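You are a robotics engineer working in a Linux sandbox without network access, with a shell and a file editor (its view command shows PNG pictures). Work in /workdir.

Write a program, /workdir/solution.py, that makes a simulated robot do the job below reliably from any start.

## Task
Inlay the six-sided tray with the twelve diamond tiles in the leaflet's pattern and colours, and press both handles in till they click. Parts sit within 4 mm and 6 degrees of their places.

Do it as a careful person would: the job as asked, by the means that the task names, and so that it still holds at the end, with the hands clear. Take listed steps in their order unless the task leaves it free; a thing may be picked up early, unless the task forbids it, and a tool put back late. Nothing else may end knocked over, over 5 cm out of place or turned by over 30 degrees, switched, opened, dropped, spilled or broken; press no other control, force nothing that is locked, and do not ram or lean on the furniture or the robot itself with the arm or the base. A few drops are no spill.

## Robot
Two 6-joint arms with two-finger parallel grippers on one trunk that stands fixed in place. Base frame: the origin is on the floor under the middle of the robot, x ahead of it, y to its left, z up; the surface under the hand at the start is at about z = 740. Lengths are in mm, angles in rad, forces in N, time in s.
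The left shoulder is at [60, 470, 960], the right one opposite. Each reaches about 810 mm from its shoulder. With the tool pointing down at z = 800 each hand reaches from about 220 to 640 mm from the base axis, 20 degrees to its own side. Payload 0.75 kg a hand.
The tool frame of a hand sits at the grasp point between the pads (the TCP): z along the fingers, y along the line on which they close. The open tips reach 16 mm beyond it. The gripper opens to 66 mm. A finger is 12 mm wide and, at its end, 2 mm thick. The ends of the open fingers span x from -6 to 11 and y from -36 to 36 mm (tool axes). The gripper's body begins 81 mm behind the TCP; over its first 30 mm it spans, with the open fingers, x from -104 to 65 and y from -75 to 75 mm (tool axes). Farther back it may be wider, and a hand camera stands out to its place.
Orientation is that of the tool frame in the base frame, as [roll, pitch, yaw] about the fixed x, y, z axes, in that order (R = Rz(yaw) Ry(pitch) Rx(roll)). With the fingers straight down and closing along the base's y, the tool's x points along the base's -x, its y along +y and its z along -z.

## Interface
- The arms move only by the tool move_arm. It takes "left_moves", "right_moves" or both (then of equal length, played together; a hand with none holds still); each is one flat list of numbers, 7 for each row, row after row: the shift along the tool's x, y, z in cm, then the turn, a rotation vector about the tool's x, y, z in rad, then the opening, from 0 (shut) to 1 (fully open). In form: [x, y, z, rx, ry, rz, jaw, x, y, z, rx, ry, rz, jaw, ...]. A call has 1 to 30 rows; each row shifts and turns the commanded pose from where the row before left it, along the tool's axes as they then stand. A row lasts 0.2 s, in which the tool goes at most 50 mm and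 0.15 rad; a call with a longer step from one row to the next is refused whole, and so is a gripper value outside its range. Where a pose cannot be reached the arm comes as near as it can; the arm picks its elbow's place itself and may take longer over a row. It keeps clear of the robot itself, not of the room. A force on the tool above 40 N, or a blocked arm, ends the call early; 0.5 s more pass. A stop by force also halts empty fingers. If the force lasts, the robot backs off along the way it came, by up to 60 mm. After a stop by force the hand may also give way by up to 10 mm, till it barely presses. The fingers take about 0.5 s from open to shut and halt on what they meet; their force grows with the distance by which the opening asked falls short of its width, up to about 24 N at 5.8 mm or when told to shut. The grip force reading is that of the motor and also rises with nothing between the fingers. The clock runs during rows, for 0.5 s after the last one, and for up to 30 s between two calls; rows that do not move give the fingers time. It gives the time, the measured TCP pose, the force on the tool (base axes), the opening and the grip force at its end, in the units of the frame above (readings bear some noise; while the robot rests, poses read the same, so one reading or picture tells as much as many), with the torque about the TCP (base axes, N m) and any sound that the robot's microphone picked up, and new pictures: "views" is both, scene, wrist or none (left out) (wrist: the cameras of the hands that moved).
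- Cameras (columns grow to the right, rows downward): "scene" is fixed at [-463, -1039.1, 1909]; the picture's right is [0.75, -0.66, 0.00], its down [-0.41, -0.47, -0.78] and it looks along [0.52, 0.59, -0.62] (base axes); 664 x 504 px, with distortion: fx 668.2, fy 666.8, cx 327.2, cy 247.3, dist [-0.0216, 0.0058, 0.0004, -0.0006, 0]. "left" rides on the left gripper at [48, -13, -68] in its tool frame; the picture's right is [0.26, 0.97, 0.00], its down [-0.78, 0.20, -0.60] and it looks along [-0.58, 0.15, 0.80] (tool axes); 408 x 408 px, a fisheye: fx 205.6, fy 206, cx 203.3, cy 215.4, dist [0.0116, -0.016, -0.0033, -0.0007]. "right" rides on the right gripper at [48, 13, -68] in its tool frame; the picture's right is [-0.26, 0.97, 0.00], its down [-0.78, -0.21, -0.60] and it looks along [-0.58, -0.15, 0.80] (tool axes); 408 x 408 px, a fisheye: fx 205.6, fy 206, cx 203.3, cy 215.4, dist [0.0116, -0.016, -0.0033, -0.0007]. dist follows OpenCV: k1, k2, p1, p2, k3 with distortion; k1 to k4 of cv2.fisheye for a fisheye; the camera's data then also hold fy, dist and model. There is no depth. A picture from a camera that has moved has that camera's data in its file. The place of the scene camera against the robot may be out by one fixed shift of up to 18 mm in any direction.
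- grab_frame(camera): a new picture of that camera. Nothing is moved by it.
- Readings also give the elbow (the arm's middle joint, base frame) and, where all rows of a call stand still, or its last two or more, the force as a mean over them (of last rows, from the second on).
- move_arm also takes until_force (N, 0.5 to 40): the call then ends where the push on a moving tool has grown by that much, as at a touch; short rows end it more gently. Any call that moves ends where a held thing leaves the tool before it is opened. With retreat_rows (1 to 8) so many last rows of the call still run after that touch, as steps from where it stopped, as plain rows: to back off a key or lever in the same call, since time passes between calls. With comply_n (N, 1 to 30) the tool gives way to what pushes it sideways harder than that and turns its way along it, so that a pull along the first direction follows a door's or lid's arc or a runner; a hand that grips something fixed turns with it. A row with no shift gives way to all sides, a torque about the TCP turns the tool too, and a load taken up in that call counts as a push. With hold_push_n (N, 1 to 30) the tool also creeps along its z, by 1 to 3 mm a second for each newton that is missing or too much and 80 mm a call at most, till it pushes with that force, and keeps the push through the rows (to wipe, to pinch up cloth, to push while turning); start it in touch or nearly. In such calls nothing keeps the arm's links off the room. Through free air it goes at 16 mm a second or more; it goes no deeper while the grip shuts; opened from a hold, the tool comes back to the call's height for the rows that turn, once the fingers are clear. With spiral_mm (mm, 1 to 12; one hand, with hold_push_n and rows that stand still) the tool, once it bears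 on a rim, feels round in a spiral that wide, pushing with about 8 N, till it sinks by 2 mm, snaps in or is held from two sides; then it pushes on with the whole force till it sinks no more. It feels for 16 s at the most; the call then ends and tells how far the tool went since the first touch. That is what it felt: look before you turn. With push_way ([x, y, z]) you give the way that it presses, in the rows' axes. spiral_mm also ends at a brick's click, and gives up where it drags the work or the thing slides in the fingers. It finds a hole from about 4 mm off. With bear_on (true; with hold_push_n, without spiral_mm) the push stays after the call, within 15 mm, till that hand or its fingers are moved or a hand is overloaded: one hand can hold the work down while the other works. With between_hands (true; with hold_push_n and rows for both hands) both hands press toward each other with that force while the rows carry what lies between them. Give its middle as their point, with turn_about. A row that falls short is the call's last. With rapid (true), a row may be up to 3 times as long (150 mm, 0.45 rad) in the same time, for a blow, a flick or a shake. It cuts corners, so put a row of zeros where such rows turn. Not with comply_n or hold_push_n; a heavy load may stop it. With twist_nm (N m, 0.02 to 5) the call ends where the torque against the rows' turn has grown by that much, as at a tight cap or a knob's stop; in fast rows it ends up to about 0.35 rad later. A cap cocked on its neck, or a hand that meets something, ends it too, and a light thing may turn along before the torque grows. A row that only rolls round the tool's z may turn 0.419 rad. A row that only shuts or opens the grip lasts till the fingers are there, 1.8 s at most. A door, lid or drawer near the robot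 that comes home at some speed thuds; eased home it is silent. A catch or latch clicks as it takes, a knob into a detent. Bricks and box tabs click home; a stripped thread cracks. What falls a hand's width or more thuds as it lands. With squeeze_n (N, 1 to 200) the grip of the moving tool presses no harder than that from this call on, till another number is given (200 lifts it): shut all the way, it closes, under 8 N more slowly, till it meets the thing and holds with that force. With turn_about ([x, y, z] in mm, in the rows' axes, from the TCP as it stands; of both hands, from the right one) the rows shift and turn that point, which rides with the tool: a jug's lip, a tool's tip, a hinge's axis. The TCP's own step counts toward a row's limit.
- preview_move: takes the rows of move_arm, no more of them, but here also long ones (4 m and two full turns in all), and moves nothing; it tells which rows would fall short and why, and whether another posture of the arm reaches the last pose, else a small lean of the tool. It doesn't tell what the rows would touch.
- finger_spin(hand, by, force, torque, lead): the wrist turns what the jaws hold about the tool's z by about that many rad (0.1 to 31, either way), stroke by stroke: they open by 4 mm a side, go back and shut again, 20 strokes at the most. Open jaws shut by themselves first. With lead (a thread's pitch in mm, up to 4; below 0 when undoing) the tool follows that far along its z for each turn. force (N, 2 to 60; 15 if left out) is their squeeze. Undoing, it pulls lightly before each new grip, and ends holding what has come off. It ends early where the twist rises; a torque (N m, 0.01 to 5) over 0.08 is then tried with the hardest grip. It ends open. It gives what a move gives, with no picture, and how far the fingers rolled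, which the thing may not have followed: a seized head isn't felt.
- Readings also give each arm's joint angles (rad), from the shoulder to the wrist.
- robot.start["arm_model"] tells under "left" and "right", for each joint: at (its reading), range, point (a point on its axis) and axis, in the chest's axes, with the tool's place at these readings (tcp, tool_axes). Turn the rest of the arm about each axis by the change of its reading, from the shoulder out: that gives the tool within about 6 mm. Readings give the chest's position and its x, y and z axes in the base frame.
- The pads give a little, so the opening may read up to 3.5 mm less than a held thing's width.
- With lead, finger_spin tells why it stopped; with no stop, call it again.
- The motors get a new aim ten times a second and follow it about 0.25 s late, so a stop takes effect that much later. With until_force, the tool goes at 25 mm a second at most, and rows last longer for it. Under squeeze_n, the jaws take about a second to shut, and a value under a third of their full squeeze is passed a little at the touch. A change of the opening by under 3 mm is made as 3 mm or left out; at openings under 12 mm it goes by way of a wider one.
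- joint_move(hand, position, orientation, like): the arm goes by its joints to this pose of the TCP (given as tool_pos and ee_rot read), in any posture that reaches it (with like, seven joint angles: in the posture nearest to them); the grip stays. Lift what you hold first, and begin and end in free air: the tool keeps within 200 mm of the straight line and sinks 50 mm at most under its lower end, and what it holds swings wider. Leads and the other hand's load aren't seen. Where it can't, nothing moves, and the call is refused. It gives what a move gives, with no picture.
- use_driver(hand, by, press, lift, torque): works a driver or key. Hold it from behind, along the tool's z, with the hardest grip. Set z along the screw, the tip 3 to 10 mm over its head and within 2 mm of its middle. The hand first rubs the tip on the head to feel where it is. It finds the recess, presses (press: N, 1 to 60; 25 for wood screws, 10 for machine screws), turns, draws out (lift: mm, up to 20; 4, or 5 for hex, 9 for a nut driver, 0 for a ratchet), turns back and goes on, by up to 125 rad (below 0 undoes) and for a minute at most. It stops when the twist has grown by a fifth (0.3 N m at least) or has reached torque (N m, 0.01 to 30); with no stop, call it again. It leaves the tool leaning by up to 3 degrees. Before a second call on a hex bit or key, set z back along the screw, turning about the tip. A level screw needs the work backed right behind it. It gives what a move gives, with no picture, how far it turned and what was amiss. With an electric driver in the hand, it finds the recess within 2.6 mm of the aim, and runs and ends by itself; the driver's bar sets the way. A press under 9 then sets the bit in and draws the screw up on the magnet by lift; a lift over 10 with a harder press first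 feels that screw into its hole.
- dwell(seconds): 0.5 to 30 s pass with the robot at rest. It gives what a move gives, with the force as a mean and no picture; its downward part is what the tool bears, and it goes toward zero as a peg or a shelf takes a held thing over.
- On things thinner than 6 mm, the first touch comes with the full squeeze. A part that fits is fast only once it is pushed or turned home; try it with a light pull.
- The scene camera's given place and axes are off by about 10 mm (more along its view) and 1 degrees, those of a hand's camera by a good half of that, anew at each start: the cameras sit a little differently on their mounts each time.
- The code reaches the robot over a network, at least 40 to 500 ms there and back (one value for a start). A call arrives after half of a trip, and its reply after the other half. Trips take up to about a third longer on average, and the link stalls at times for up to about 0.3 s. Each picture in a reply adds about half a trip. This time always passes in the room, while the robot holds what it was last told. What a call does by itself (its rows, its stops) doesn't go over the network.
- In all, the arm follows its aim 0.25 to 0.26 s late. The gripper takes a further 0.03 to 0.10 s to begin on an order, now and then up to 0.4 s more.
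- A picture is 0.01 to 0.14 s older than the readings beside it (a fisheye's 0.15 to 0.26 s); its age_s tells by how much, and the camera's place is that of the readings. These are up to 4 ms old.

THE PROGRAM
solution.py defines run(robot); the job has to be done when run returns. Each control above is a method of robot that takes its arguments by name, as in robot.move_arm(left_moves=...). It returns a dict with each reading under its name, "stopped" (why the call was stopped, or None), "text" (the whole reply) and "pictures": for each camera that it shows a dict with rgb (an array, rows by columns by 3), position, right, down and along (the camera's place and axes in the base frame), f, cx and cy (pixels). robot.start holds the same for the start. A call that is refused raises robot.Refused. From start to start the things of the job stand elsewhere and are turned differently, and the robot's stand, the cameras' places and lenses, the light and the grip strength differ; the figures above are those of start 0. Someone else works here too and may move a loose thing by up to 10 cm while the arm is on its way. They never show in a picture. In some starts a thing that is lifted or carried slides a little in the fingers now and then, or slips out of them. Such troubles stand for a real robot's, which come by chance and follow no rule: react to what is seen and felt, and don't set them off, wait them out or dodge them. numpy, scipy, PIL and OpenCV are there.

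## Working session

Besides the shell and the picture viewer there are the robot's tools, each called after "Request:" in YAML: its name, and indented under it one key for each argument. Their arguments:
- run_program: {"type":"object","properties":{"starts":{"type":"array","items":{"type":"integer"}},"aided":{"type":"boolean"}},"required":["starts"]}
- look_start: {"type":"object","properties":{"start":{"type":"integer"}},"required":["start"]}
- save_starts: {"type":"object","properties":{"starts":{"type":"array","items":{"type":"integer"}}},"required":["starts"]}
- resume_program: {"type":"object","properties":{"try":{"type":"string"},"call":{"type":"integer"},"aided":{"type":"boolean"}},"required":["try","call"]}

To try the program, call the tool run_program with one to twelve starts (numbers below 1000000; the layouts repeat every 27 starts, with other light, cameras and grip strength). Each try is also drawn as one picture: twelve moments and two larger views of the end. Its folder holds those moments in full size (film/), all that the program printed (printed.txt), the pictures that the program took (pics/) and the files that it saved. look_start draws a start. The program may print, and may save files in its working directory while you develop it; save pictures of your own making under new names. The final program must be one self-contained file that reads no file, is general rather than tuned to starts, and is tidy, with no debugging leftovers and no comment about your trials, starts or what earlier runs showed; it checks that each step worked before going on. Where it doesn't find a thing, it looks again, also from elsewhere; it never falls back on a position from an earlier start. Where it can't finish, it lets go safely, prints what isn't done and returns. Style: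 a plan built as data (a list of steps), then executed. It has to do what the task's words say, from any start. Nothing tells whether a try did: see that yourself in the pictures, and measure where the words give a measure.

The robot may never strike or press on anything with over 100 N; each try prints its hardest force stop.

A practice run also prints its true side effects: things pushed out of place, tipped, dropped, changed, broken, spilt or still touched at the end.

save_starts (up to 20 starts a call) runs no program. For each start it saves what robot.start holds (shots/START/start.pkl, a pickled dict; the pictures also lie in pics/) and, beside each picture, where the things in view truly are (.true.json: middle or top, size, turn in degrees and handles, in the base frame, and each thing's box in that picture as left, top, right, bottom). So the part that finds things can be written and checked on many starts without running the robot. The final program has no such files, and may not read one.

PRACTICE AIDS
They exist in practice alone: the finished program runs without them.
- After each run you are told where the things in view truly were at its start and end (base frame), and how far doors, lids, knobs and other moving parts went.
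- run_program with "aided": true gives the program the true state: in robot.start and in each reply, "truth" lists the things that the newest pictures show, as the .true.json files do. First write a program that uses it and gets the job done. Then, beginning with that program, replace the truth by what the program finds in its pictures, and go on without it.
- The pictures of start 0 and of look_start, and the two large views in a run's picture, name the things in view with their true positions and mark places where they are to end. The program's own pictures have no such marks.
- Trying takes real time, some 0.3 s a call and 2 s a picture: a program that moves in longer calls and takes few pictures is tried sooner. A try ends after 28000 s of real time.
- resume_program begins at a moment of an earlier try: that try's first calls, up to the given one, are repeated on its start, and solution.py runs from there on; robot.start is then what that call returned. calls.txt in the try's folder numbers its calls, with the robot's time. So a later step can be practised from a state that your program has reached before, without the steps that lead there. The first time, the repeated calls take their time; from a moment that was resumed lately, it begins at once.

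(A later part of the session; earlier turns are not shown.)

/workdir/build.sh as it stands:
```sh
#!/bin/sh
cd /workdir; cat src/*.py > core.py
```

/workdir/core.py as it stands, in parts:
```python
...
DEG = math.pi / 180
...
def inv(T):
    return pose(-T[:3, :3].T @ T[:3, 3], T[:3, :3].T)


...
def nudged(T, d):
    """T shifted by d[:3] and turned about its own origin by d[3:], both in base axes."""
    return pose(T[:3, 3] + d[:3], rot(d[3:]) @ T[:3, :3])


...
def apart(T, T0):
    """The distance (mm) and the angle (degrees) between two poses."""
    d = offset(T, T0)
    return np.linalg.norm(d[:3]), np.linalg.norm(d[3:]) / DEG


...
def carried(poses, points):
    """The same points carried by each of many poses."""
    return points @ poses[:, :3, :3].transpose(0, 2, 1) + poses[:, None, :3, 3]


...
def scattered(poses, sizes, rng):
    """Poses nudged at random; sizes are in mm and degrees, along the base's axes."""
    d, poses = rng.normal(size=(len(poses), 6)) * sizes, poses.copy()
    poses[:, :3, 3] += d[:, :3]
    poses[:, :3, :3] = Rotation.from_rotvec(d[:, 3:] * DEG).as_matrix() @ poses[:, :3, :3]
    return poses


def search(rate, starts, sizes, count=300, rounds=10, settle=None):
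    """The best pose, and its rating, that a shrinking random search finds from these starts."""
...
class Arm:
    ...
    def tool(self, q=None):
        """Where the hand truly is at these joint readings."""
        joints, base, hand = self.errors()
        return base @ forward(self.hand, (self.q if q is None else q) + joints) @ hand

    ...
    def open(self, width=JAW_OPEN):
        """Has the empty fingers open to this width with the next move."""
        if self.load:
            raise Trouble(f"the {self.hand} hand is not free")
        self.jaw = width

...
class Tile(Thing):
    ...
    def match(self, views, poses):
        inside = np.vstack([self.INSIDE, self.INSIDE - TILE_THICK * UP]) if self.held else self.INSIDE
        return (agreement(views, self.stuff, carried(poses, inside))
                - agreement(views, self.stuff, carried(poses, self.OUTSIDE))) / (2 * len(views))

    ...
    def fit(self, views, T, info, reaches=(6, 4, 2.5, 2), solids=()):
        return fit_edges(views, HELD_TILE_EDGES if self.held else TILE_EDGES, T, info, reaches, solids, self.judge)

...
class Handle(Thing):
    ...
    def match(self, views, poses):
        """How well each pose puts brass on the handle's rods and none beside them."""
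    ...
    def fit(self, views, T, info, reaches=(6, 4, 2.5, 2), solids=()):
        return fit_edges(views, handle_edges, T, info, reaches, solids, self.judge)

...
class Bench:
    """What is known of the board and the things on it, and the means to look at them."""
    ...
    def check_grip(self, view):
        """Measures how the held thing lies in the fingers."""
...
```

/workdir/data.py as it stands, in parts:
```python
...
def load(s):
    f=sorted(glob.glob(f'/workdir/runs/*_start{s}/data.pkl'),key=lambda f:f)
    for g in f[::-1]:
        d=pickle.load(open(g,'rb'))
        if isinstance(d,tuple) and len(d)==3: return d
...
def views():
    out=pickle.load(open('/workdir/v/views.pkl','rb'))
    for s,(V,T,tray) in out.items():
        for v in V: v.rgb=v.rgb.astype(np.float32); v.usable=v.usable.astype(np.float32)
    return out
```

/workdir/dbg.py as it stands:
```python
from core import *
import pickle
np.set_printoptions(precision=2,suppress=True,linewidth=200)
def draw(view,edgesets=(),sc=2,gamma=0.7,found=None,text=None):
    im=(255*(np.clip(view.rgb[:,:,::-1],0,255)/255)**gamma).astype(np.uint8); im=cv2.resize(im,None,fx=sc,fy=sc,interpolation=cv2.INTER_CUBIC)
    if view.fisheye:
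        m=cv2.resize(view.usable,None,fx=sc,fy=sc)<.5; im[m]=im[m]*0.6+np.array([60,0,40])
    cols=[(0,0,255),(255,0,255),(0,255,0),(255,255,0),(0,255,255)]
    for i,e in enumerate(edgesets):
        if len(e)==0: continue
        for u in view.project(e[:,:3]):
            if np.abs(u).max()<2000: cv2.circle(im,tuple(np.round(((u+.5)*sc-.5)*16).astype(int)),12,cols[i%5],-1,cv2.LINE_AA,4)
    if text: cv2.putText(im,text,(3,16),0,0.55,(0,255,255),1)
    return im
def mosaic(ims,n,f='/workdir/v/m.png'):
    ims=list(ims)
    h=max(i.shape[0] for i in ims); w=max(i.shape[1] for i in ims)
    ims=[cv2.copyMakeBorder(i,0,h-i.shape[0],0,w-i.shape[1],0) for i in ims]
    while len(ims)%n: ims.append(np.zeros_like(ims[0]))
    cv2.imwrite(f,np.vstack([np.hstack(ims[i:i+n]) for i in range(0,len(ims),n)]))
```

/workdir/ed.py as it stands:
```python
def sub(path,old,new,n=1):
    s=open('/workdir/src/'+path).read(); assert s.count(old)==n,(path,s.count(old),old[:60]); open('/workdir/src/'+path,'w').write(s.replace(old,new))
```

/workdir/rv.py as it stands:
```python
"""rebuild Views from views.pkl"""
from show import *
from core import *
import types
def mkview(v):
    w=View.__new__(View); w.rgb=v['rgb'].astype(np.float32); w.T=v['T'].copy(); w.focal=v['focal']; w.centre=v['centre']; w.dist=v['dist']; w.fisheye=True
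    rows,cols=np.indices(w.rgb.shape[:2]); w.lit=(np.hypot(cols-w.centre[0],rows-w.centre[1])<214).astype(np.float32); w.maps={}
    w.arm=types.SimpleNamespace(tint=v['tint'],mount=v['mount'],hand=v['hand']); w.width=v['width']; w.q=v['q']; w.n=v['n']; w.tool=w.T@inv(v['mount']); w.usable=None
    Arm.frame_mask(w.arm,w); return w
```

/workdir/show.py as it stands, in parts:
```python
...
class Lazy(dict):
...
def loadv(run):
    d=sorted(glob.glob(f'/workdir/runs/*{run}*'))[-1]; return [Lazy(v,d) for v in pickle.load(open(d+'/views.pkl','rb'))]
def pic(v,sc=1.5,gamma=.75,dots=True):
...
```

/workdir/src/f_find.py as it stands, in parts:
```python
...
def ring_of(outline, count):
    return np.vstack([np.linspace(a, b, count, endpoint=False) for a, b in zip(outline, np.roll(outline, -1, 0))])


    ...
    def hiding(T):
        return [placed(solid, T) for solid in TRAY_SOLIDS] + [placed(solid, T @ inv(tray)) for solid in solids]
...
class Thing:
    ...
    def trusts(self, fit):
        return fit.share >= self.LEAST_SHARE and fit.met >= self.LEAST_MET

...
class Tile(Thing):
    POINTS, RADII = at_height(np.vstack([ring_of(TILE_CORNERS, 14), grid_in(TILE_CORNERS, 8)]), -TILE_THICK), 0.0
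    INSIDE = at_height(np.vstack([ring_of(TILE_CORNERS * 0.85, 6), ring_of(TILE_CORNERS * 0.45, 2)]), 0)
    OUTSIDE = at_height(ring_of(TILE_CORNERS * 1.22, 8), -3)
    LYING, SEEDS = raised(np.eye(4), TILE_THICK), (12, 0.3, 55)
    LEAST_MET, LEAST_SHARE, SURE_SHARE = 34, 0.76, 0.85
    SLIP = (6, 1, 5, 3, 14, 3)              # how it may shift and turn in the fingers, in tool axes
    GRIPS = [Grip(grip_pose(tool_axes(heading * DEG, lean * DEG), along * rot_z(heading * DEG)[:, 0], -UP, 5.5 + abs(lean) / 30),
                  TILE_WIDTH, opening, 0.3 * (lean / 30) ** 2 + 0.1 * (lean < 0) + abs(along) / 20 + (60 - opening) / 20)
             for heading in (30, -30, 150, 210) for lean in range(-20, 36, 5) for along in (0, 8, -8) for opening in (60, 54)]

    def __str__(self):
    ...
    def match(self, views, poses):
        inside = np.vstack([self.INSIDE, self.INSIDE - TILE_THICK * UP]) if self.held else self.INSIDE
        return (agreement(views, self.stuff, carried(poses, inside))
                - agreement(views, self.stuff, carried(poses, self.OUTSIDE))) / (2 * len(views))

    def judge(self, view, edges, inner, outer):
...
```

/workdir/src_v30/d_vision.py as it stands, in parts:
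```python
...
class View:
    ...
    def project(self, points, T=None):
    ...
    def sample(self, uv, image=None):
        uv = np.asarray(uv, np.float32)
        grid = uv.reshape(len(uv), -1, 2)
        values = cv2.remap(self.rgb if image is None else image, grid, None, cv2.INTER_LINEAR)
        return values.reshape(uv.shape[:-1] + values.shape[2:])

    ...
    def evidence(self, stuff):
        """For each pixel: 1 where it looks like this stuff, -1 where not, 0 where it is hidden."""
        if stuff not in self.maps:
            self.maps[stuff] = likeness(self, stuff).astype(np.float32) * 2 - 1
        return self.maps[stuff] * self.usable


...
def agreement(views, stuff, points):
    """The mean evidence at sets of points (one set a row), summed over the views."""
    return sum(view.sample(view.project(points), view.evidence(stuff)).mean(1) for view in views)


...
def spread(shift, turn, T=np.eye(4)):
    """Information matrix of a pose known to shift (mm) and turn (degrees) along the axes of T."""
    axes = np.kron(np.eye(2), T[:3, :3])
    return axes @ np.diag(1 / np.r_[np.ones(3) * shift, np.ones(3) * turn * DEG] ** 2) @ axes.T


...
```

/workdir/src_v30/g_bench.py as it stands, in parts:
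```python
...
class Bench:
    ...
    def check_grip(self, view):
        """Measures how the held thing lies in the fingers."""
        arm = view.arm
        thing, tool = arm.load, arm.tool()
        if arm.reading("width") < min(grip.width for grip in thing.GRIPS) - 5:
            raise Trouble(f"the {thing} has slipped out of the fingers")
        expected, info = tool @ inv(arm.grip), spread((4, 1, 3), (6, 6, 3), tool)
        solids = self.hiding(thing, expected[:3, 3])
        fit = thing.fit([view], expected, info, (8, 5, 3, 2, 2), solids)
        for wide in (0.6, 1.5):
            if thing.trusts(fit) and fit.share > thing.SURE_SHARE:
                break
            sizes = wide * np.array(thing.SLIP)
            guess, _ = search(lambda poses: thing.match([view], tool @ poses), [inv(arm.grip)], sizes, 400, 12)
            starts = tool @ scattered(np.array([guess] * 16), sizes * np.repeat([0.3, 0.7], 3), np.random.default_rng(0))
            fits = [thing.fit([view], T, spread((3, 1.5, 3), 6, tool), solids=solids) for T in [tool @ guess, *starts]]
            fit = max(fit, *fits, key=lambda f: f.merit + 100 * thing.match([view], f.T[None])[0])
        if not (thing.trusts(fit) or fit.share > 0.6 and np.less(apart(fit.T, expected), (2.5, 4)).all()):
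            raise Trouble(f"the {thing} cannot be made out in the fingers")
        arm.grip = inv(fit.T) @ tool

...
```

```bash
cd /workdir && F='set_jaw|tray view'; sed -n 535,551p runs/031_start19/log.txt | cut -c1-190 | grep -v -E "$F"; echo; sed -n 592,605p runs/031_start19/log.txt | cut -c1-190| grep -v -E "$F"; echo; sed -n 288,300p runs/031_start16/log.txt | cut -c1-190| grep -v -E "$F";echo;  sed -n 460,470p runs/031_start16/log.txt | cut -c1-190| grep -v -E "$F"; cat t26.py; cat show.py
```

```text
888   > fetch 
888    > clear_away  []
888    < clear_away  = False 
888    > pick  <1.66 green(353.8,404.7,766.5 y107.5 t1.0) L w48/60 c0.41 tool-tilt34 ->(458.3,-46.9,783.0 y30.1 t0.0)>
898      refind view106 green(354.9,406.2,767.3 y107.8 t0.3) True (72, 72) [1.1 1.4 0.7] [ 0.4 -0.6  0.3]
901      refind view107 green(355.1,405.9,767.5 y107.4 t0.3) True (70, 72) [ 0.2 -0.3  0.3] [ 0.   0.  -0.4]
903      go L (353.2,396.9,785.0 y-102.8 t35.0) miss [0.8 0.3 0.6] [ 0.  -0.3 -0.1] F [-0.1, 0.4, 1.4]
905      go L (353.2,396.9,777.0 y-102.8 t35.0) miss [ 0.4 -0.2  0.8] [-0.2 -0.2 -0. ] F [-1.8, 0.3, 1.3]
909    < pick  = True 
909   < fetch  = <1.66 green(355.1,405.9,767.5 y107.4 t0.3) L w48/60 c0.41 tool-tilt35 ->(458.3,-46.9,783.0 y30.1 t0.0)> 
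909 ROOM 1.3 [0.5 0.4]
920    grip view108 shift(tool) [-0.1  0.1 -0.3] turn [ 1.5 -0.  -0.2] (56, 69) 35 (56, 69) w 46.4
922    go L (449.8,-46.8,807.2 y179.7 t35.1) miss [ 0.6 -0.2  0.6] [ 0.   0.1 -0.3] F [-2.5, 5.0, 0.9]
923  ! set_tile Trouble('the green tile cannot be made out in the fingers')
923 ! lay_tile Trouble('the green tile cannot be made out in the fingers')

1022      go L (334.9,188.8,784.7 y-134.1 t34.8) miss [-0.1  1.3 -1.2] [ 0.2 -0.  -0.1] F [0.3, -0.3, 1.2]
1024      go L (334.9,188.8,776.7 y-134.1 t34.8) miss [0.1 0.  0.2] [ 0.1  0.  -0.1] F [0.9, 0.2, 1.2]
1028    < pick  = True 
1028   < fetch  = <2.16 green(341.3,195.3,767.2 y75.8 t0.2) L w48/60 c0.41 tool-tilt35 ->(458.7,-46.3,783.0 y29.4 t0.0)> 
1028 ROOM 1.3 [ 0.5 -0.4]
1034    grip view124 shift(tool) [-0.7  0.7  0.7] turn [-0.4  0.1  0.1] (60, 70) 1 (60, 70) w 46.4
1036    go L (448.7,-46.4,808.1 y179.6 t35.1) miss [-0.4 -1.6  1.2] [-0.4 -0.4  0. ] F [0.1, 0.3, 1.2]
1037    grip view125 shift(tool) [-0.1  0.1  0. ] turn [ 0.1 -0.2 -0.3] (58, 70) 35 (58, 70) w 46.4
1039    go L (448.6,-46.3,800.2 y179.2 t34.9) miss [ 0.  -1.8  3. ] [-0.4 -0.3 -0.2] F [-1.0, 2.3, 1.3]
1041    go L (448.6,-46.3,790.7 y179.2 t34.9) miss [-0.2  0.6 -1.7] [ 0.1 -0.2  0.2] F [-1.1, 1.0, 0.9]
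1042  ! set_tile Trouble('the green tile cannot be made out in the fingers')

474    > pick  <1.46 blue(349.1,-160.7,767.0 y86.8 t0.0) L w48/60 c0.41 tool-tilt35 ->(535.9,45.7,783.0 y149.7 t0.0)>
478      refind view68 blue(346.2,-160.9,766.9 y86.3 t0.3) True (71, 72) [-2.9 -0.2 -0.1] [-0.1  0.3 -0.5]
481      refind view69 blue(346.1,-160.7,767.1 y86.1 t0.3) True (72, 72) [-0.   0.2  0.2] [-0.1 -0.1 -0.2]
483      go L (342.2,-152.5,784.5 y116.3 t35.1) miss [ 0.  -0.4 -0.8] [-0.2 -0.   0.2] F [-0.1, -1.8, 0.5]
484      go L (342.1,-152.5,776.5 y116.3 t35.1) miss [-0.2  0.2 -0.6] [ 0.1 -0.   0.1] F [0.4, -0.2, 1.6]
489    < pick  = True 
489   < fetch  = <1.46 blue(346.1,-160.7,767.1 y86.1 t0.3) L w48/60 c0.41 tool-tilt35 ->(535.9,45.7,783.0 y149.7 t0.0)> 
489 ROOM 0.8 [-2.7  0.4]
494    grip view70 shift(tool) [-0.4  1.9  1.6] turn [ 0.6 -1.1  1.1] (57, 72) 18 (63, 74) w 46.6
496    go L (523.3,44.8,809.5 y-179.0 t34.0) miss [ 0.6 -1.   3.5] [-0.1 -0.2 -0.1] F [-2.5, 3.1, 1.2]
497  ! set_tile Trouble('the blue tile cannot be made out in the fingers')

779      refind view106 cream(558.7,-115.6,767.1 y6.5 t0.2) True (70, 72) [ 0.4 -0.  -0.1] [ 0.1 -0.6  0.2]
781      go R (552.4,-113.0,785.4 y156.4 t25.2) miss [-0.4  0.4  0.8] [ 0.1 -0.1  0.2] F [0.7, -0.1, 1.1]
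782      go R (552.4,-113.0,777.4 y156.4 t25.2) miss [0.6 0.3 2.1] [-0.  -0.2  0. ] F [1.4, 1.3, 0.7]
786    < pick  = True 
786   < fetch  = <1.01 cream(558.7,-115.6,767.1 y6.5 t0.2) R w48/60 c0.21 tool-tilt25 ->(494.7,21.8,783.0 y89.9 t0.0)> 
786 ROOM 0.9 [0.5 0.5]
792    grip view107 shift(tool) [-0.2 -1.5 -0.2] turn [-0.4 -0.4 -0.3] (58, 73) 35 (62, 75) w 46.7
795    go R (491.2,16.1,807.0 y-120.4 t24.5) miss [0.5 1.8 0.7] [ 0.7 -0.3 -0.4] F [-2.6, -2.4, 0.0]
796  ! set_tile Trouble('the cream tile cannot be made out in the fingers')
from rv import *
import sys,re,core
top=lambda f:[edge(a,b,n,n,f,trim=4) for a,b,n in outline_sides(TILE_CORNERS,0)]
bot=[edge(a,b,-UP,n,1,trim=4) for a,b,n in outline_sides(TILE_CORNERS,-TILE_THICK)]
TAB=dict(top=edge_table(top(0)),both=edge_table(top(0)+bot),sil=edge_table(top(-1)+bot))
res=[]; ims=[]; SHOW={('029_start3',81),('029_start3',110),('029_start8',52),('029_start8',82),('029_start8',123),('029_start8',132),('029_start12',161),('029_start14',71)}
for run in ('029_start12','029_start14','029_start3','029_start8'):
    V=loadv(run); col=None; G=None
    for l in open(f'runs/{run}/log.txt'):
        m=re.search(r'> pick  <\S+ (\w+)',l)
        if m: col=m.group(1); G=None
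        m=re.search(r'grip view(\d+) .* w 4\d',l)
        if not m: continue
        n=int(m.group(1)); w=mkview(V[n]); arm=w.arm; rig=types.SimpleNamespace(arms=[arm],tray=np.eye(4)); t=Tile(rig,col,np.eye(4)); arm.load=t
        info=spread((4,1,3),(6,6,3),w.tool)
        if G is None:
            P=np.array([w.tool@inv(g.T) for g in Tile.GRIPS]); P=P[np.argsort(-t.match([w],P))[:8]]
            T0=max((fit_edges([w],TAB['both'],T,info,(8,5,3,2,2),(),t.judge) for T in P),key=lambda f:f.merit).T
            arm.grip=inv(T0)@w.tool; arm.tool=lambda:w.tool; arm.reading=lambda k:46.7
            try: Bench.check_grip(types.SimpleNamespace(hiding=lambda *a:[]),w); T0=w.tool@inv(arm.grip)
            except Trouble: print('TROUBLE',run,n)
        else: T0=w.tool@inv(G)
        F={k:fit_edges([w],e,T0,info,(8,5,3,2,2),(),t.judge) for k,e in TAB.items()}
        G=inv(F['both'].T)@w.tool
        if (run,n) in SHOW:
            v=dict(V[n]); v['rgb']=V[n]['rgb']; f=F['both']; rows=shown_edges(w,moved_edges(TAB['both'],f.T)); v['drawn']=[(w.project(rows[:,:3]),f.met,f.sought,'thing')]; ims.append(pic(v,1.6)[40:400,140:540])
        d={k:offset(inv(w.tool)@f.T,inv(w.tool)@F['both'].T) for k,f in F.items()}
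        res.append([f.share for f in F.values()]+[F['sil'].sought]+[np.linalg.norm(d[k][:3]) for k in('top','sil')]+[np.linalg.norm(d[k][3:])/DEG for k in('top','sil')])
        if min(res[-1][1:3])<.75 or res[-1][5]>1.2: print(run,n,col,[(f.met,f.sought) for f in F.values()],np.round(res[-1][4:],1))
r=np.array(res); np.set_printoptions(suppress=True); print(np.percentile(r,[2,10,50,90,98],axis=0).round(2))

mosaic(ims,4)import sys,pickle,glob,cv2,numpy as np
from dbg import mosaic
class Lazy(dict):
    def __init__(s,v,d): dict.__init__(s,v); s.d=d
    def __missing__(s,k): return np.load(f"{s.d}/views/{s['n']}.npz")[k]
def loadv(run):
    d=sorted(glob.glob(f'/workdir/runs/*{run}*'))[-1]; return [Lazy(v,d) for v in pickle.load(open(d+'/views.pkl','rb'))]
def pic(v,sc=1.5,gamma=.75,dots=True):
    im=(255*(v['rgb'][:,:,::-1]/255.)**gamma).astype(np.uint8); im=cv2.resize(im,None,fx=sc,fy=sc,interpolation=cv2.INTER_CUBIC)
    best={}
    for uv,met,sought,kind in v['drawn']:
        key=kind if kind=='tray' else (kind,)+tuple((uv.mean(0)//40).astype(int)) if len(uv) else 0
        if key not in best or met>=best[key][1]: best[key]=(uv,met,sought,kind)
    for i,(uv,met,sought,kind) in enumerate(best.values()):
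        for u in uv if dots else []: cv2.circle(im,tuple(np.round(((u+.5)*sc-.5)*16).astype(int)),11,(255,0,255) if kind=='tray' else (0,0,255),-1,cv2.LINE_AA,4)
    cv2.putText(im,f"{v['n']} {v['hand'][0]} "+' '.join(f'{b[1]}/{b[2]}' for b in best.values()),(3,16),0,0.5,(0,255,255),1)
    return im[:int(350*sc)]
if __name__=='__main__':
    V=loadv(sys.argv[1]); ns=[int(x) for x in sys.argv[2].split(',')]; sc=float(sys.argv[3]) if len(sys.argv)>3 else 1.25
    mosaic([pic(V[n],sc,dots=len(sys.argv)<5) for n in ns],min(len(ns),int(1640/408/sc)))
```

```bash
cd /workdir && cat > m1.py <<'E'
from show import *
ims=[]
for a in sys.argv[1:]:
    run,ns=a.split(':'); V=loadv(run)
    for n in ns.split(','): ims.append(pic(V[int(n)],1.6)[20:420,130:540])
mosaic(ims,min(4,len(ims)))
E
python m1.py 031_start19:108,109,125,126 031_start16:70,71,107,108; cat rv.py; sed -n '/^def fit_edges/,$p' src/d_vision.py; grep -n "TILE_EDGES" -B1 -A3 src/c_shapes.py
```

```text
"""rebuild Views from views.pkl"""
from show import *
from core import *
import types
def mkview(v):
    w=View.__new__(View); w.rgb=v['rgb'].astype(np.float32); w.T=v['T'].copy(); w.focal=v['focal']; w.centre=v['centre']; w.dist=v['dist']; w.fisheye=True
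    rows,cols=np.indices(w.rgb.shape[:2]); w.lit=(np.hypot(cols-w.centre[0],rows-w.centre[1])<214).astype(np.float32); w.maps={}
    w.arm=types.SimpleNamespace(tint=v['tint'],mount=v['mount'],hand=v['hand']); w.width=v['width']; w.q=v['q']; w.n=v['n']; w.tool=w.T@inv(v['mount']); w.usable=None
    Arm.frame_mask(w.arm,w); return w
def fit_edges(views, edges, T, info, reaches, solids=(), judge=None, start=None):
    """Moves a body from its expected pose T (information info) till its edges lie on those seen.

    edges is the body's edge table, or gives it for the eye's place in the body's frame.
    """
    expected, T = T, T if start is None else start
    for reach in reaches:
        found = []
        for view in views:
            rows = edges(apply(inv(T), view.T[:3, 3])) if callable(edges) else edges
            rows = shown_edges(view, moved_edges(rows, T), solids(T) if callable(solids) else solids)
            if len(rows):
                uv, normal, weight = find_steps(view, rows, reach, judge)
                found.append((view, apply(inv(T), rows[:, POINT]), uv, normal, weight))
        for scale in np.maximum(np.array([0.6, 0.35, 0.2, 0.15]) * reach, 0.45):
            total, pull = info.copy(), info @ offset(expected, T)
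            sought, met = 0, 0
            for view, local, uv, normal, weight in found:
                now, J = sensitivity(view, apply(T, local), normal, T[:3, 3])
                miss = ((uv - now) * normal).sum(1)
                w = weight / (1 + (miss / scale) ** 2) ** 2 / (1.0 + 0.25 * scale ** 2)
                total += J.T @ (J * w[:, None])
                pull += J.T @ (w * miss)
                good = (weight > 0.2) & (np.abs(miss) < 0.9)
                sought, met = sought + len(w), met + int(good.sum())
            T = nudged(T, np.linalg.solve(total, pull))
    return Fit(T, total, sought, met)

113-TRAY_EDGES, TRAY_SOLIDS = tray_edges(), tray_solids()
114:TILE_EDGES = edge_table([edge(a, b, n, n, trim=4) for a, b, n in outline_sides(TILE_CORNERS, 0)])
115:HELD_TILE_EDGES = edge_table([edge(a, b, n, n, trim=4) for a, b, n in outline_sides(TILE_CORNERS, 0)] +
116-                             [edge(a, b, -UP, n, 1, trim=4) for a, b, n in outline_sides(TILE_CORNERS, -TILE_THICK)])
117-TILE_SOLID = prism(TILE_CORNERS, -TILE_THICK, 0)          # a tile's frame lies in its top face
118-TILE_HALO = prism(TILE_CORNERS * 1.25, -TILE_THICK, 2)    # within this the rim's inner edge cannot be told
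```

View /workdir/v/m.png

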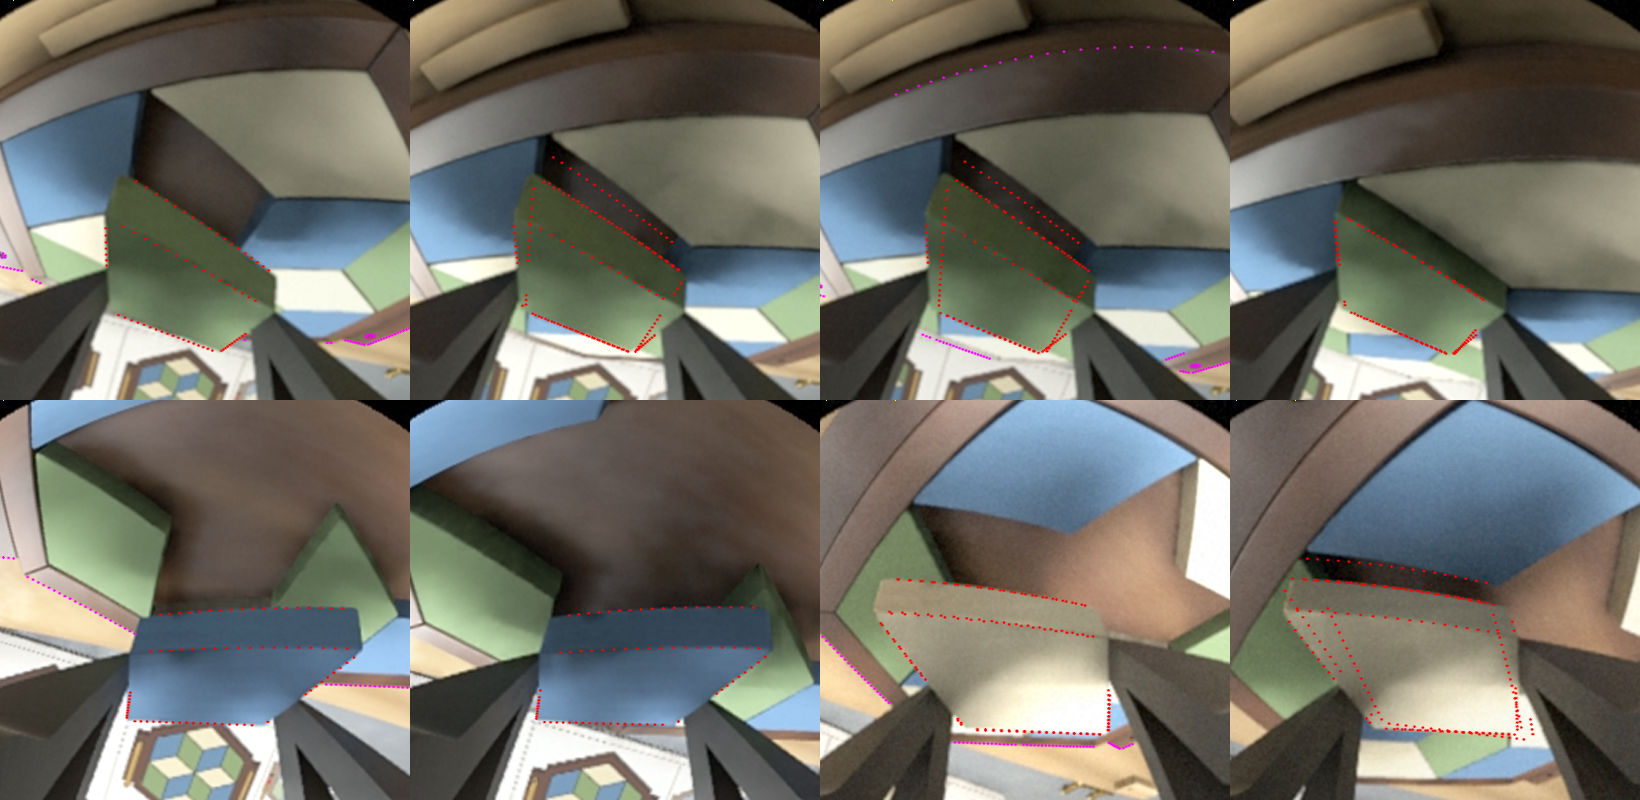

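```bash
cd /workdir && sed -n '/^class Fit/,/^def fit_edges/p' src/d_vision.py; sed -n '/^def find_steps/,/^def sensitivity/p;/^def shown_edges/,/^def find_steps/p' src/d_vision.py; cat > t29.py <<'E'
from rv import *
import sys,re,core
def cases(pref='031'):
    for d in sorted(glob.glob(f'runs/{pref}_*')):
        V=loadv(d[5:]+'') if False else [Lazy(v,d) for v in pickle.load(open(d+'/views.pkl','rb'))]
        for v in V:
            if v.get('grip') and v['grip'][0]!='brass':
                stuff,g,solids,T=v['grip']; w=mkview(v); w.T=T.copy(); w.tool=T@inv(v['mount']); arm=w.arm
                t=Tile(types.SimpleNamespace(arms=[arm],tray=np.eye(4)),stuff,np.eye(4)); arm.load=t; arm.grip=g
                arm.tool=lambda w=w:w.tool; arm.reading=lambda k:46.7
                yield d[9:],v,w,t,list(solids.astype(float))
if __name__=='__main__':
  rows=[]
  for run,v,w,t,solids in cases():
    e=w.tool@inv(w.arm.grip); f=t.fit([w],e,spread((4,1,3),(6,6,3),w.tool),(8,5,3,2,2),solids)
    a=apart(f.T,e); rows.append((f.share,f.met,*a))
    if f.share<0.74 or len(v['drawn'])>30 and a[0]>2: print(run,v['n'],t.stuff,f.met,f.sought,round(f.share,2),np.round(a,1),len(v['drawn']),round(t.match([w],f.T[None])[0],2))
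  r=np.array(rows); print(len(r)); print(np.percentile(r,[2,10,50,90,98],axis=0).round(2))
E
python t29.py
```

```text
class Fit:
    """A fitted pose: T, its information, and how many edge samples were sought and met."""

    def __init__(self, T, info, sought, met):
        self.T, self.info, self.sought, self.met = T, info, sought, met
        self.share, self.merit = met / max(sought, 1), met - 0.6 * sought


def fit_edges(views, edges, T, info, reaches, solids=(), judge=None, start=None):
def shown_edges(view, edges, solids=()):
    """The rows of an edge table (base frame) that the view should show."""
    eye = view.T[:3, 3]
    to_eye = unit(eye - edges[:, POINT])
    facing = (to_eye * edges[:, WALL]).sum(1)
    keep = np.where(edges[:, FACING] > 0, facing > 0.3, (facing < -0.02) | (edges[:, FACING] == 0))
    keep &= view.sees(view.project(edges[:, POINT]))
    edges = edges[keep]
    return edges[~blocked(eye, edges[:, POINT] + 0.3 * UP, solids)] if len(edges) else edges


def find_steps(view, edges, reach, judge=None):
def find_steps(view, edges, reach, judge=None):
    """Looks across each edge sample, up to reach pixels, for the step that it should make.

    judge(view, edges, inner, outer) rates a step by the pixels just inside and outside it.
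    Gives the places found, the edges' normals in the picture, and a weight for each.
    """
    p = edges[:, POINT]
    uv = view.project(p)
    along = unit(view.project(p + 0.1 * edges[:, ALONG]) - uv)
    normal = np.c_[along[:, 1], -along[:, 0]]
    normal *= np.sign(((view.project(p + 0.1 * edges[:, OUT]) - uv) * normal).sum(1))[:, None]
    s = np.arange(-round(2 * reach) - 6, round(2 * reach) + 7) / 2
    line = uv[:, None] + s[None, :, None] * normal[:, None]
    profile = sum(view.sample(line + k * along[:, None]) for k in (-1, 0, 1)) / 3
    slope = (profile[:, 4:] + 2 * profile[:, 3:-1] - 2 * profile[:, 1:-3] - profile[:, :-4])[:, 3:-3] / 4
    s, clear = s[5:-5], view.sees(line)
    clear = clear[:, 1:-9] & clear[:, 9:-1]
    step = edges[:, STEP, None, None]
    strength = np.linalg.norm(np.where(step != 0, np.maximum(step * slope @ TONES.T, 0), slope), axis=2)
    score = np.sqrt(strength / (profile[:, 5:-5].mean(2) + 40)) * np.exp(-0.7 * (s / reach) ** 2) * clear
    if judge:
        score = score * judge(view, edges, line[:, 1:-9], line[:, 9:-1])
    peak = (strength[:, 1:-1] >= strength[:, :-2]) & (strength[:, 1:-1] > strength[:, 2:])
    score = score[:, 1:-1] * peak
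    rows, best = np.arange(len(p)), score.argmax(1)
    a, b, c = (strength[rows, best + k] for k in range(3))
    where = s[best + 1] + 0.25 * np.clip((a - c) / np.minimum(a - 2 * b + c, -1e-6), -1, 1)
    weight = np.clip((score[rows, best] - 0.08) / 0.2, 0, 1) * (b > 3)
    return uv + where[:, None] * normal, normal, weight


def sensitivity(view, points, normal, pivot):
start19 42 cream 62 74 0.84 [2.2 0.5] 36 0.36
start5 123 green 52 75 0.69 [2.8 2.4] 36 0.56
345
[[ 0.8  49.    0.05  0.12]
 [ 0.85 53.    0.12  0.25]
 [ 0.94 58.    0.48  0.66]
 [ 0.98 71.    1.63  1.88]
 [ 1.   73.    2.56  3.54]]
```

```bash
cd /workdir && cat > t30.py <<'E'
from t29 import *
for run,v,w,t,solids in cases():
    tool=w.tool; e=tool@inv(w.arm.grip); f=t.fit([w],e,spread((4,1,3),(6,6,3),tool),(8,5,3,2,2),solids)
    if f.share>0.85: continue
    fits=[]
    for wide in (0.6,1.5):
        sizes = wide * np.array(t.SLIP)
        guess, _ = search(lambda poses: t.match([w], tool @ poses), [inv(w.arm.grip)], sizes, 400, 12)
        starts = tool @ scattered(np.array([guess] * 16), sizes * np.repeat([0.3, 0.7], 3), np.random.default_rng(0))
        fits += [t.fit([w], T, spread((3, 1.5, 3), 6, tool), solids=solids) for T in [tool @ guess, *starts]]
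    D=lambda f:f"{f.met}/{f.sought} m{t.match([w],f.T[None])[0]:.2f} d{np.round(apart(f.T,e),1)}"
    b=max(f,*fits,key=lambda f:f.merit+100*t.match([w],f.T[None])[0]); c=max(f,*fits,key=lambda f:f.merit)
    print(run,v['n'],t.stuff,D(f),'|',D(b) if b is not f else '=','|',D(c) if apart(c.T,b.T)[0]>1 else '=')
E
python t30.py
```

```text
start11 22 blue 49/59 m0.91 d[0.9 0.3] | 52/59 m0.92 d[1.1 5.6] | =
start11 62 green 50/59 m0.90 d[0.3 0.5] | 52/59 m0.90 d[0.3 0.5] | =
start16 70 blue 57/72 m0.33 d[0.8 0.8] | 42/80 m0.61 d[23.9 29.2] | 63/74 m0.35 d[2.5 1.7]
start16 71 blue 59/75 m0.47 d[0.7 0.8] | 38/84 m0.73 d[ 6.5 14. ] | 59/75 m0.47 d[0.7 0.8]
start16 98 cream 46/58 m0.76 d[0.6 0.7] | = | =
start16 107 cream 58/73 m0.46 d[1.6 1.2] | 62/75 m0.47 d[1.5 0.7] | =
start16 108 cream 62/76 m0.36 d[0.9 1.3] | 43/70 m0.57 d[16.9 31.4] | 62/76 m0.36 d[0.9 1.3]
start16 147 green 61/76 m0.70 d[0.2 0.2] | = | =
start18 40 cream 62/74 m0.31 d[1.2 0.7] | = | =
start18 41 cream 63/75 m0.44 d[1.2 2. ] | = | =
start18 83 cream 60/74 m0.35 d[0.2 0.2] | 62/74 m0.35 d[0.6 0.7] | =
start19 42 cream 62/74 m0.36 d[2.2 0.5] | 62/75 m0.37 d[3.5 2.2] | 62/74 m0.36 d[2.2 0.5]
start19 43 cream 63/75 m0.38 d[1.  0.9] | = | =
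start19 71 blue 63/75 m0.90 d[0.2 0.1] | 65/75 m0.90 d[0.9 0.7] | =
start19 87 cream 57/73 m0.41 d[0.4 0.3] | 59/73 m0.41 d[0.5 0.3] | =
start19 108 green 56/69 m0.56 d[0.3 1.5] | = | =
start19 109 green 55/70 m0.42 d[1.  1.3] | 30/75 m0.76 d[5.1 8.2] | 59/70 m0.42 d[2.3 2.9]
start19 125 green 58/70 m0.42 d[0.1 0.4] | = | =
start19 126 green 44/52 m0.38 d[0.1 1.3] | 17/49 m0.74 d[10.4 31.3] | 44/52 m0.38 d[0.1 1.3]
start19 157 green 60/71 m0.46 d[0.8 1.3] | = | =
start19 159 green 45/53 m0.51 d[0.4 0.4] | = | =
start19 161 green 44/53 m0.42 d[0.3 0.7] | 15/46 m0.71 d[ 8.4 34.4] | 44/53 m0.42 d[0.3 0.7]
start2 44 cream 59/72 m0.44 d[0.5 1. ] | = | =
start2 136 green 59/72 m0.48 d[0.1 0.4] | 22/64 m0.87 d[10.4 27. ] | 61/72 m0.48 d[0.5 0.8]
start2 152 green 61/74 m0.61 d[1.2 0.3] | 64/74 m0.68 d[2.4 1.9] | =
start5 87 blue 64/76 m0.90 d[0.5 1. ] | 63/76 m0.92 d[2.  2.5] | 64/76 m0.90 d[0.5 1. ]
start5 88 blue 63/76 m0.91 d[1.4 2.6] | 63/76 m0.92 d[0.5 0.9] | =
start5 123 green 52/75 m0.56 d[2.8 2.4] | 67/75 m0.58 d[5.  1.9] | =
start57 77 green 48/57 m0.91 d[1.3 1.5] | = | =
start57 126 blue 60/74 m0.75 d[0.9 1.5] | 65/74 m0.75 d[0.9 1.3] | =
start57 127 blue 62/74 m0.83 d[0.2 0.5] | 63/74 m0.83 d[0.5 0.8] | =
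```

```bash
cd /workdir && sed -n '/^def agreement/,/^def search/p' src/d_vision.py; grep -n "^def carried" -A4 src/a_geom.py; grep -n "^def inv" -A8 src/a_geom.py;  grep -n "^def apply" -A4 src/a_geom.py; grep -n "^def side_normals" -A6 src/*.py
```

```text
def agreement(views, stuff, points):
    """The mean evidence at sets of points (one set a row), summed over the views."""
    return sum(view.sample(view.project(points), view.evidence(stuff)).mean(1) for view in views)


def scattered(poses, sizes, rng):
    """Poses nudged at random; sizes are in mm and degrees, along the base's axes."""
    d, poses = rng.normal(size=(len(poses), 6)) * sizes, poses.copy()
    poses[:, :3, 3] += d[:, :3]
    poses[:, :3, :3] = Rotation.from_rotvec(d[:, 3:] * DEG).as_matrix() @ poses[:, :3, :3]
    return poses


def search(rate, starts, sizes, count=300, rounds=10, settle=None):
99:def carried(poses, points):
100-    """The same points carried by each of many poses."""
101-    return points @ poses[:, :3, :3].transpose(0, 2, 1) + poses[:, None, :3, 3]
102-
103-
58:def inv(T):
59-    return pose(-T[:3, :3].T @ T[:3, 3], T[:3, :3].T)
60-
61-
62-def apply(T, points):
63-    return np.asarray(points, float) @ T[:3, :3].T + T[:3, 3]
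64-
65-
66-def shifted(T, d):
62:def apply(T, points):
63-    return np.asarray(points, float) @ T[:3, :3].T + T[:3, 3]
64-
65-
66-def shifted(T, d):
src/c_shapes.py:28:def side_normals(outline):
src/c_shapes.py-29-    """Outward normals of a counter-clockwise outline."""
src/c_shapes.py-30-    d = unit(np.roll(outline, -1, 0) - outline)
src/c_shapes.py-31-    return np.c_[d[:, 1], -d[:, 0]]
src/c_shapes.py-32-
src/c_shapes.py-33-
src/c_shapes.py-34-def prism(outline, z0, z1):
```

```bash
cd /workdir && python - <<'E'
from ed import sub
sub('f_find.py','''        inside = np.vstack([self.INSIDE, self.INSIDE - TILE_THICK * UP]) if self.held else self.INSIDE
        return (agreement(views, self.stuff, carried(poses, inside))
                - agreement(views, self.stuff, carried(poses, self.OUTSIDE))) / (2 * len(views))
''','''        """How well each pose puts the tile's colour on it and none around it; a held one shows its sides too."""
        def shown(outline, depths):
            return np.array([[view.evidence_at(self.stuff, carried(poses, outline - depth * UP)) for depth in depths]
                             for view in views])
        inside = shown(self.INSIDE, (0, TILE_THICK) if self.held else (0,))
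        outside = shown(self.OUTSIDE, (0, TILE_THICK) if self.held else (3,))
        return (inside.mean(1) - outside.min(1)).mean((0, 2)) / 2
''')
sub('f_find.py','ring_of(TILE_CORNERS * 1.22, 8), -3)','ring_of(TILE_CORNERS * 1.22, 8), 0)')
sub('d_vision.py','sum(view.sample(view.project(points), view.evidence(stuff)).mean(1) for view in views)','sum(view.evidence_at(stuff, points).mean(1) for view in views)')
sub('g_bench.py','''        solids = self.hiding(thing, expected[:3, 3])
        fit = thing.fit([view], expected, info, (8, 5, 3, 2, 2), solids)
''','''        solids = self.hiding(thing, expected[:3, 3])

        def credible(fit):
            return thing.trusts(fit) or fit.share > 0.6 and np.less(apart(fit.T, expected), (2.5, 4)).all()
        fit = thing.fit([view], expected, info, (8, 5, 3, 2, 2), solids)
''')
sub('g_bench.py','key=lambda f: f.merit + 100 * thing.match([view], f.T[None])[0])','key=lambda f: (credible(f), f.merit + 100 * thing.match([view], f.T[None])[0]))')
sub('g_bench.py','''        if not (thing.trusts(fit) or fit.share > 0.6 and np.less(apart(fit.T, expected), (2.5, 4)).all()):''','''        if not credible(fit):''')
E
sed -n '/^class View/,/^def agreement/p' src/d_vision.py
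```

```text
class View:
    """A picture from a hand's fisheye camera, with the best known pose of that camera."""

    def __init__(self, picture):
        self.rgb = np.asarray(picture["rgb"], np.float32)
        self.focal = np.array([picture["f"], picture.get("fy", picture["f"])])
        self.centre = np.array([picture["cx"], picture["cy"]])
        self.dist = np.asarray(picture["dist"], float)
        rows, cols = np.indices(self.rgb.shape[:2])
        self.lit = (np.hypot(cols - self.centre[0], rows - self.centre[1]) < 214).astype(np.float32)
        self.T, self.usable, self.maps = np.eye(4), self.lit.copy(), {}

    def project(self, points, T=None):
        T = self.T if T is None else T
        c, k = (np.asarray(points, float) - T[:3, 3]) @ T[:3, :3], self.dist
        r = np.hypot(c[..., 0], c[..., 1]) + 1e-9
        t = np.arctan2(r, c[..., 2])
        s = np.minimum(t, 1.3) ** 2
        xy = c[..., :2] * (t * (1 + s * (k[0] + s * (k[1] + s * (k[2] + s * k[3])))) / r)[..., None]
        return xy * self.focal + self.centre

    def sample(self, uv, image=None):
        uv = np.asarray(uv, np.float32)
        grid = uv.reshape(len(uv), -1, 2)
        values = cv2.remap(self.rgb if image is None else image, grid, None, cv2.INTER_LINEAR)
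        return values.reshape(uv.shape[:-1] + values.shape[2:])

    def cover(self, points, T=None, grow=1):
        """Leaves out the part of the picture that the hull of these points takes up."""
        a, b = np.triu_indices(len(points), 1)
        mask = np.zeros(self.usable.shape, np.uint8)
        uv = self.project(np.vstack([points, (points[a] + points[b]) / 2]), T)
        cv2.fillConvexPoly(mask, cv2.convexHull(np.round(uv).astype(np.int32)), 1)
        self.usable[cv2.dilate(mask, np.ones((3, 3), np.uint8), iterations=grow) > 0] = 0

    def sees(self, uv):
        return self.sample(uv, self.usable) > 0.99

    def tints(self):
        """Red and blue against green, and green itself, as logarithms."""
        light = np.log(cv2.GaussianBlur(self.rgb, (0, 0), 0.6) + 6)
        return light[..., 0] - light[..., 1], light[..., 2] - light[..., 1], light[..., 1]

    def evidence(self, stuff):
        """For each pixel: 1 where it looks like this stuff, -1 where not, 0 where it is hidden."""
        if stuff not in self.maps:
            self.maps[stuff] = likeness(self, stuff).astype(np.float32) * 2 - 1
        return self.maps[stuff] * self.usable


def ramp(x, low, high):
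    return np.clip((x - low) / (high - low), 0, 1)


def board_tint(views):
    """The tint of the board's wood in one camera's pictures: the measure for all other colours."""
    tints = np.vstack([np.stack(view.tints(), -1)[(view.usable > 0) & (view.rgb.max(2) < 245)] for view in views])
    tint = np.array([0.2, -0.38])
    for reach in (0.2, 0.12, 0.07, 0.05):
        tint = np.median(tints[(np.linalg.norm(tints[:, :2] - tint, axis=1) < reach) & (tints[:, 2] > 4.2), :2], 0)
    return tint


def likeness(view, stuff):
    red, blue, light = view.tints()
    red, blue, burnt = red - view.arm.tint[0], blue - view.arm.tint[1], ramp(view.rgb.max(2), 240, 250)
    if stuff == "blue":
        return ramp(blue - red, 0.7, 0.88)
    if stuff == "green":
        return ramp(-red - blue, 0.13, 0.24) * ramp(-red, 0.12, 0.22) * (1 - ramp(view.rgb[..., 0], 225, 245))
    if stuff == "cream":
        plain = ramp(blue - red, 0.17, 0.27) * ramp(blue - red, 0.5, 0.42) * ramp(np.abs(red + blue - 0.04), 0.15, 0.09)
        return plain + burnt * (ramp(blue, 0.09, 0.16) * ramp(blue, 0.44, 0.36) - plain)
    if stuff == "walnut":
        return ramp(red + 0.65 * blue, 0.05, 0.11) * ramp(red, -0.16, -0.08)
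    brass = (ramp(-blue, 0.1, 0.3) * ramp(red, -0.26, -0.16)).astype(np.float32)
    disc = cv2.getStructuringElement(cv2.MORPH_ELLIPSE, (15, 15))
    gleam = ramp(cv2.morphologyEx(light, cv2.MORPH_TOPHAT, disc), 0.08, 0.22)
    return np.maximum(brass, gleam * cv2.dilate(cv2.blur(brass, (3, 3)), disc[2:-2, 2:-2]) * ramp(red, -0.3, -0.24))


def agreement(views, stuff, points):
```

```bash
cd /workdir && python - <<'E'
from ed import sub
sub('d_vision.py','''        return self.maps[stuff] * self.usable

''','''        return self.maps[stuff] * self.usable

    def evidence_at(self, stuff, points):
        return self.sample(self.project(points), self.evidence(stuff))

''')
E
./build.sh; python t30.py; cat > t31.py <<'E'
# synthetic slips: start check_grip from a wrong expectation
from t29 import *
rng=np.random.default_rng(1); out=[]
for k,(run,v,w,t,solids) in enumerate(cases()):
    if k%4: continue
    B=types.SimpleNamespace(hiding=lambda *a:solids)
    Bench.check_grip(B,w); g0=w.arm.grip; T0=w.tool@inv(g0)
    d=np.r_[rng.uniform(-8,8),0,rng.uniform(-4,4),0,rng.uniform(-15,15)*DEG,0]
    w.arm.grip=inv(nudged(inv(g0),d))
    try: Bench.check_grip(B,w); e=apart(w.tool@inv(w.arm.grip),T0)
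    except Trouble: e=(99,99)
    out.append(e)
    if e[0]>2.5 or e[1]>4: print(run,v['n'],t.stuff,d[[0,2]].round(1),round(d[4]/DEG),np.round(e,1))
print(len(out),np.percentile(out,[50,80,90],axis=0).round(1))
E
python t31.py
```

```text
start11 22 blue 49/59 m0.91 d[0.9 0.3] | 51/59 m0.92 d[1.6 6.6] | =
start11 62 green 50/59 m0.92 d[0.3 0.5] | 52/59 m0.92 d[0.3 0.5] | =
start16 70 blue 57/72 m0.82 d[0.8 0.8] | 64/73 m0.81 d[2.2 1.4] | =
start16 71 blue 59/75 m0.82 d[0.7 0.8] | = | =
start16 98 cream 46/58 m0.78 d[0.6 0.7] | = | =
start16 107 cream 58/73 m0.68 d[1.6 1.2] | = | =
start16 108 cream 62/76 m0.59 d[0.9 1.3] | = | =
start16 147 green 61/76 m0.75 d[0.2 0.2] | = | =
start18 40 cream 62/74 m0.47 d[1.2 0.7] | = | =
start18 41 cream 63/75 m0.56 d[1.2 2. ] | 53/78 m0.70 d[ 6.5 14.9] | 63/75 m0.56 d[1.2 2. ]
start18 83 cream 60/74 m0.59 d[0.2 0.2] | = | =
start19 42 cream 62/74 m0.63 d[2.2 0.5] | = | =
start19 43 cream 63/75 m0.66 d[1.  0.9] | = | =
start19 71 blue 63/75 m0.92 d[0.2 0.1] | 65/75 m0.93 d[0.6 0.5] | =
start19 87 cream 57/73 m0.68 d[0.4 0.3] | 58/72 m0.73 d[4.8 2.7] | 61/73 m0.68 d[0.6 1. ]
start19 108 green 56/69 m0.85 d[0.3 1.5] | 52/71 m0.91 d[3.6 1.9] | 56/69 m0.85 d[0.3 1.5]
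start19 109 green 55/70 m0.84 d[1.  1.3] | 62/69 m0.86 d[0.7 1.7] | =
start19 125 green 58/70 m0.81 d[0.1 0.4] | 58/71 m0.83 d[1.6 1.6] | 58/70 m0.81 d[0.1 0.4]
start19 126 green 44/52 m0.75 d[0.1 1.3] | 45/56 m0.82 d[2.  2.5] | 44/52 m0.75 d[0.1 1.3]
start19 157 green 60/71 m0.89 d[0.8 1.3] | 62/71 m0.89 d[1.3 1.4] | =
start19 159 green 45/53 m0.69 d[0.4 0.4] | 55/60 m0.75 d[7.7 3.1] | =
start19 161 green 44/53 m0.78 d[0.3 0.7] | 43/55 m0.82 d[1.5 3.6] | 48/53 m0.76 d[1.5 1.4]
start2 44 cream 59/72 m0.61 d[0.5 1. ] | 56/79 m0.69 d[14.7 10.3] | 59/72 m0.61 d[0.5 1. ]
start2 136 green 59/72 m0.81 d[0.1 0.4] | 61/72 m0.81 d[0.3 0.5] | =
start2 152 green 61/74 m0.91 d[1.2 0.3] | 66/75 m0.91 d[3.  2.4] | =
start5 87 blue 64/76 m0.92 d[0.5 1. ] | 65/76 m0.93 d[0.8 1.2] | =
start5 88 blue 63/76 m0.92 d[1.4 2.6] | 66/76 m0.92 d[0.8 1.5] | =
start5 123 green 52/75 m0.81 d[2.8 2.4] | 65/74 m0.90 d[4.3 2. ] | =
start57 77 green 48/57 m0.91 d[1.3 1.5] | 49/57 m0.91 d[1.5 1.8] | =
start57 126 blue 60/74 m0.74 d[0.9 1.5] | 58/73 m0.76 d[1.4 1.4] | 60/74 m0.74 d[0.9 1.5]
start57 127 blue 62/74 m0.82 d[0.2 0.5] | = | =
start11 45 cream [-7.6  2. ] 1 [99 99]
start16 38 cream [-7.4  0.2] -1 [3.  4.6]
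start16 71 blue [-5.6  2.6] 5 [99 99]
start16 102 cream [-4.9 -3.3] 11 [99 99]
start16 123 cream [5.8 3. ] -1 [1.3 4.7]
start18 29 green [ 7.4 -2.8] -1 [3.  5.1]
start18 36 cream [ 6.3 -0.6] 3 [5.1 6.1]
start18 53 blue [5.2 3.1] 5 [2.8 6.6]
start18 76 cream [ 5.3 -3.5] 10 [99 99]
start19 31 green [-6.3  1.1] -4 [2.5 3.1]
start19 161 green [-6.2 -2.4] -6 [4.  2.2]
start2 36 cream [4.1 0.8] 13 [99 99]
start2 45 cream [3. 0.] -13 [99 99]
start2 83 cream [ 7.4 -0.8] -6 [6.7 7.4]
start22 152 green [-6.  -2.2] 2 [99 99]
start5 50 cream [5.8 1.9] 3 [99 99]
start5 64 green [-6.8  3.7] 1 [4.8 6.1]
start5 98 cream [ 1.1 -2.7] 14 [19.1 14.6]
start57 38 blue [-7.3 -2.6] -9 [99 99]
start57 49 green [7.3 2.4] 5 [2.8 2.2]
start57 66 green [-6.1 -1.1] -12 [ 2.5 10.4]
start57 103 cream [2.4 0.9] -14 [99 99]
start57 140 green [-4.5 -0.7] -1 [3.7 4.3]
87 [[ 0.8  1. ]
 [ 3.   4.7]
 [99.  99. ]]
```

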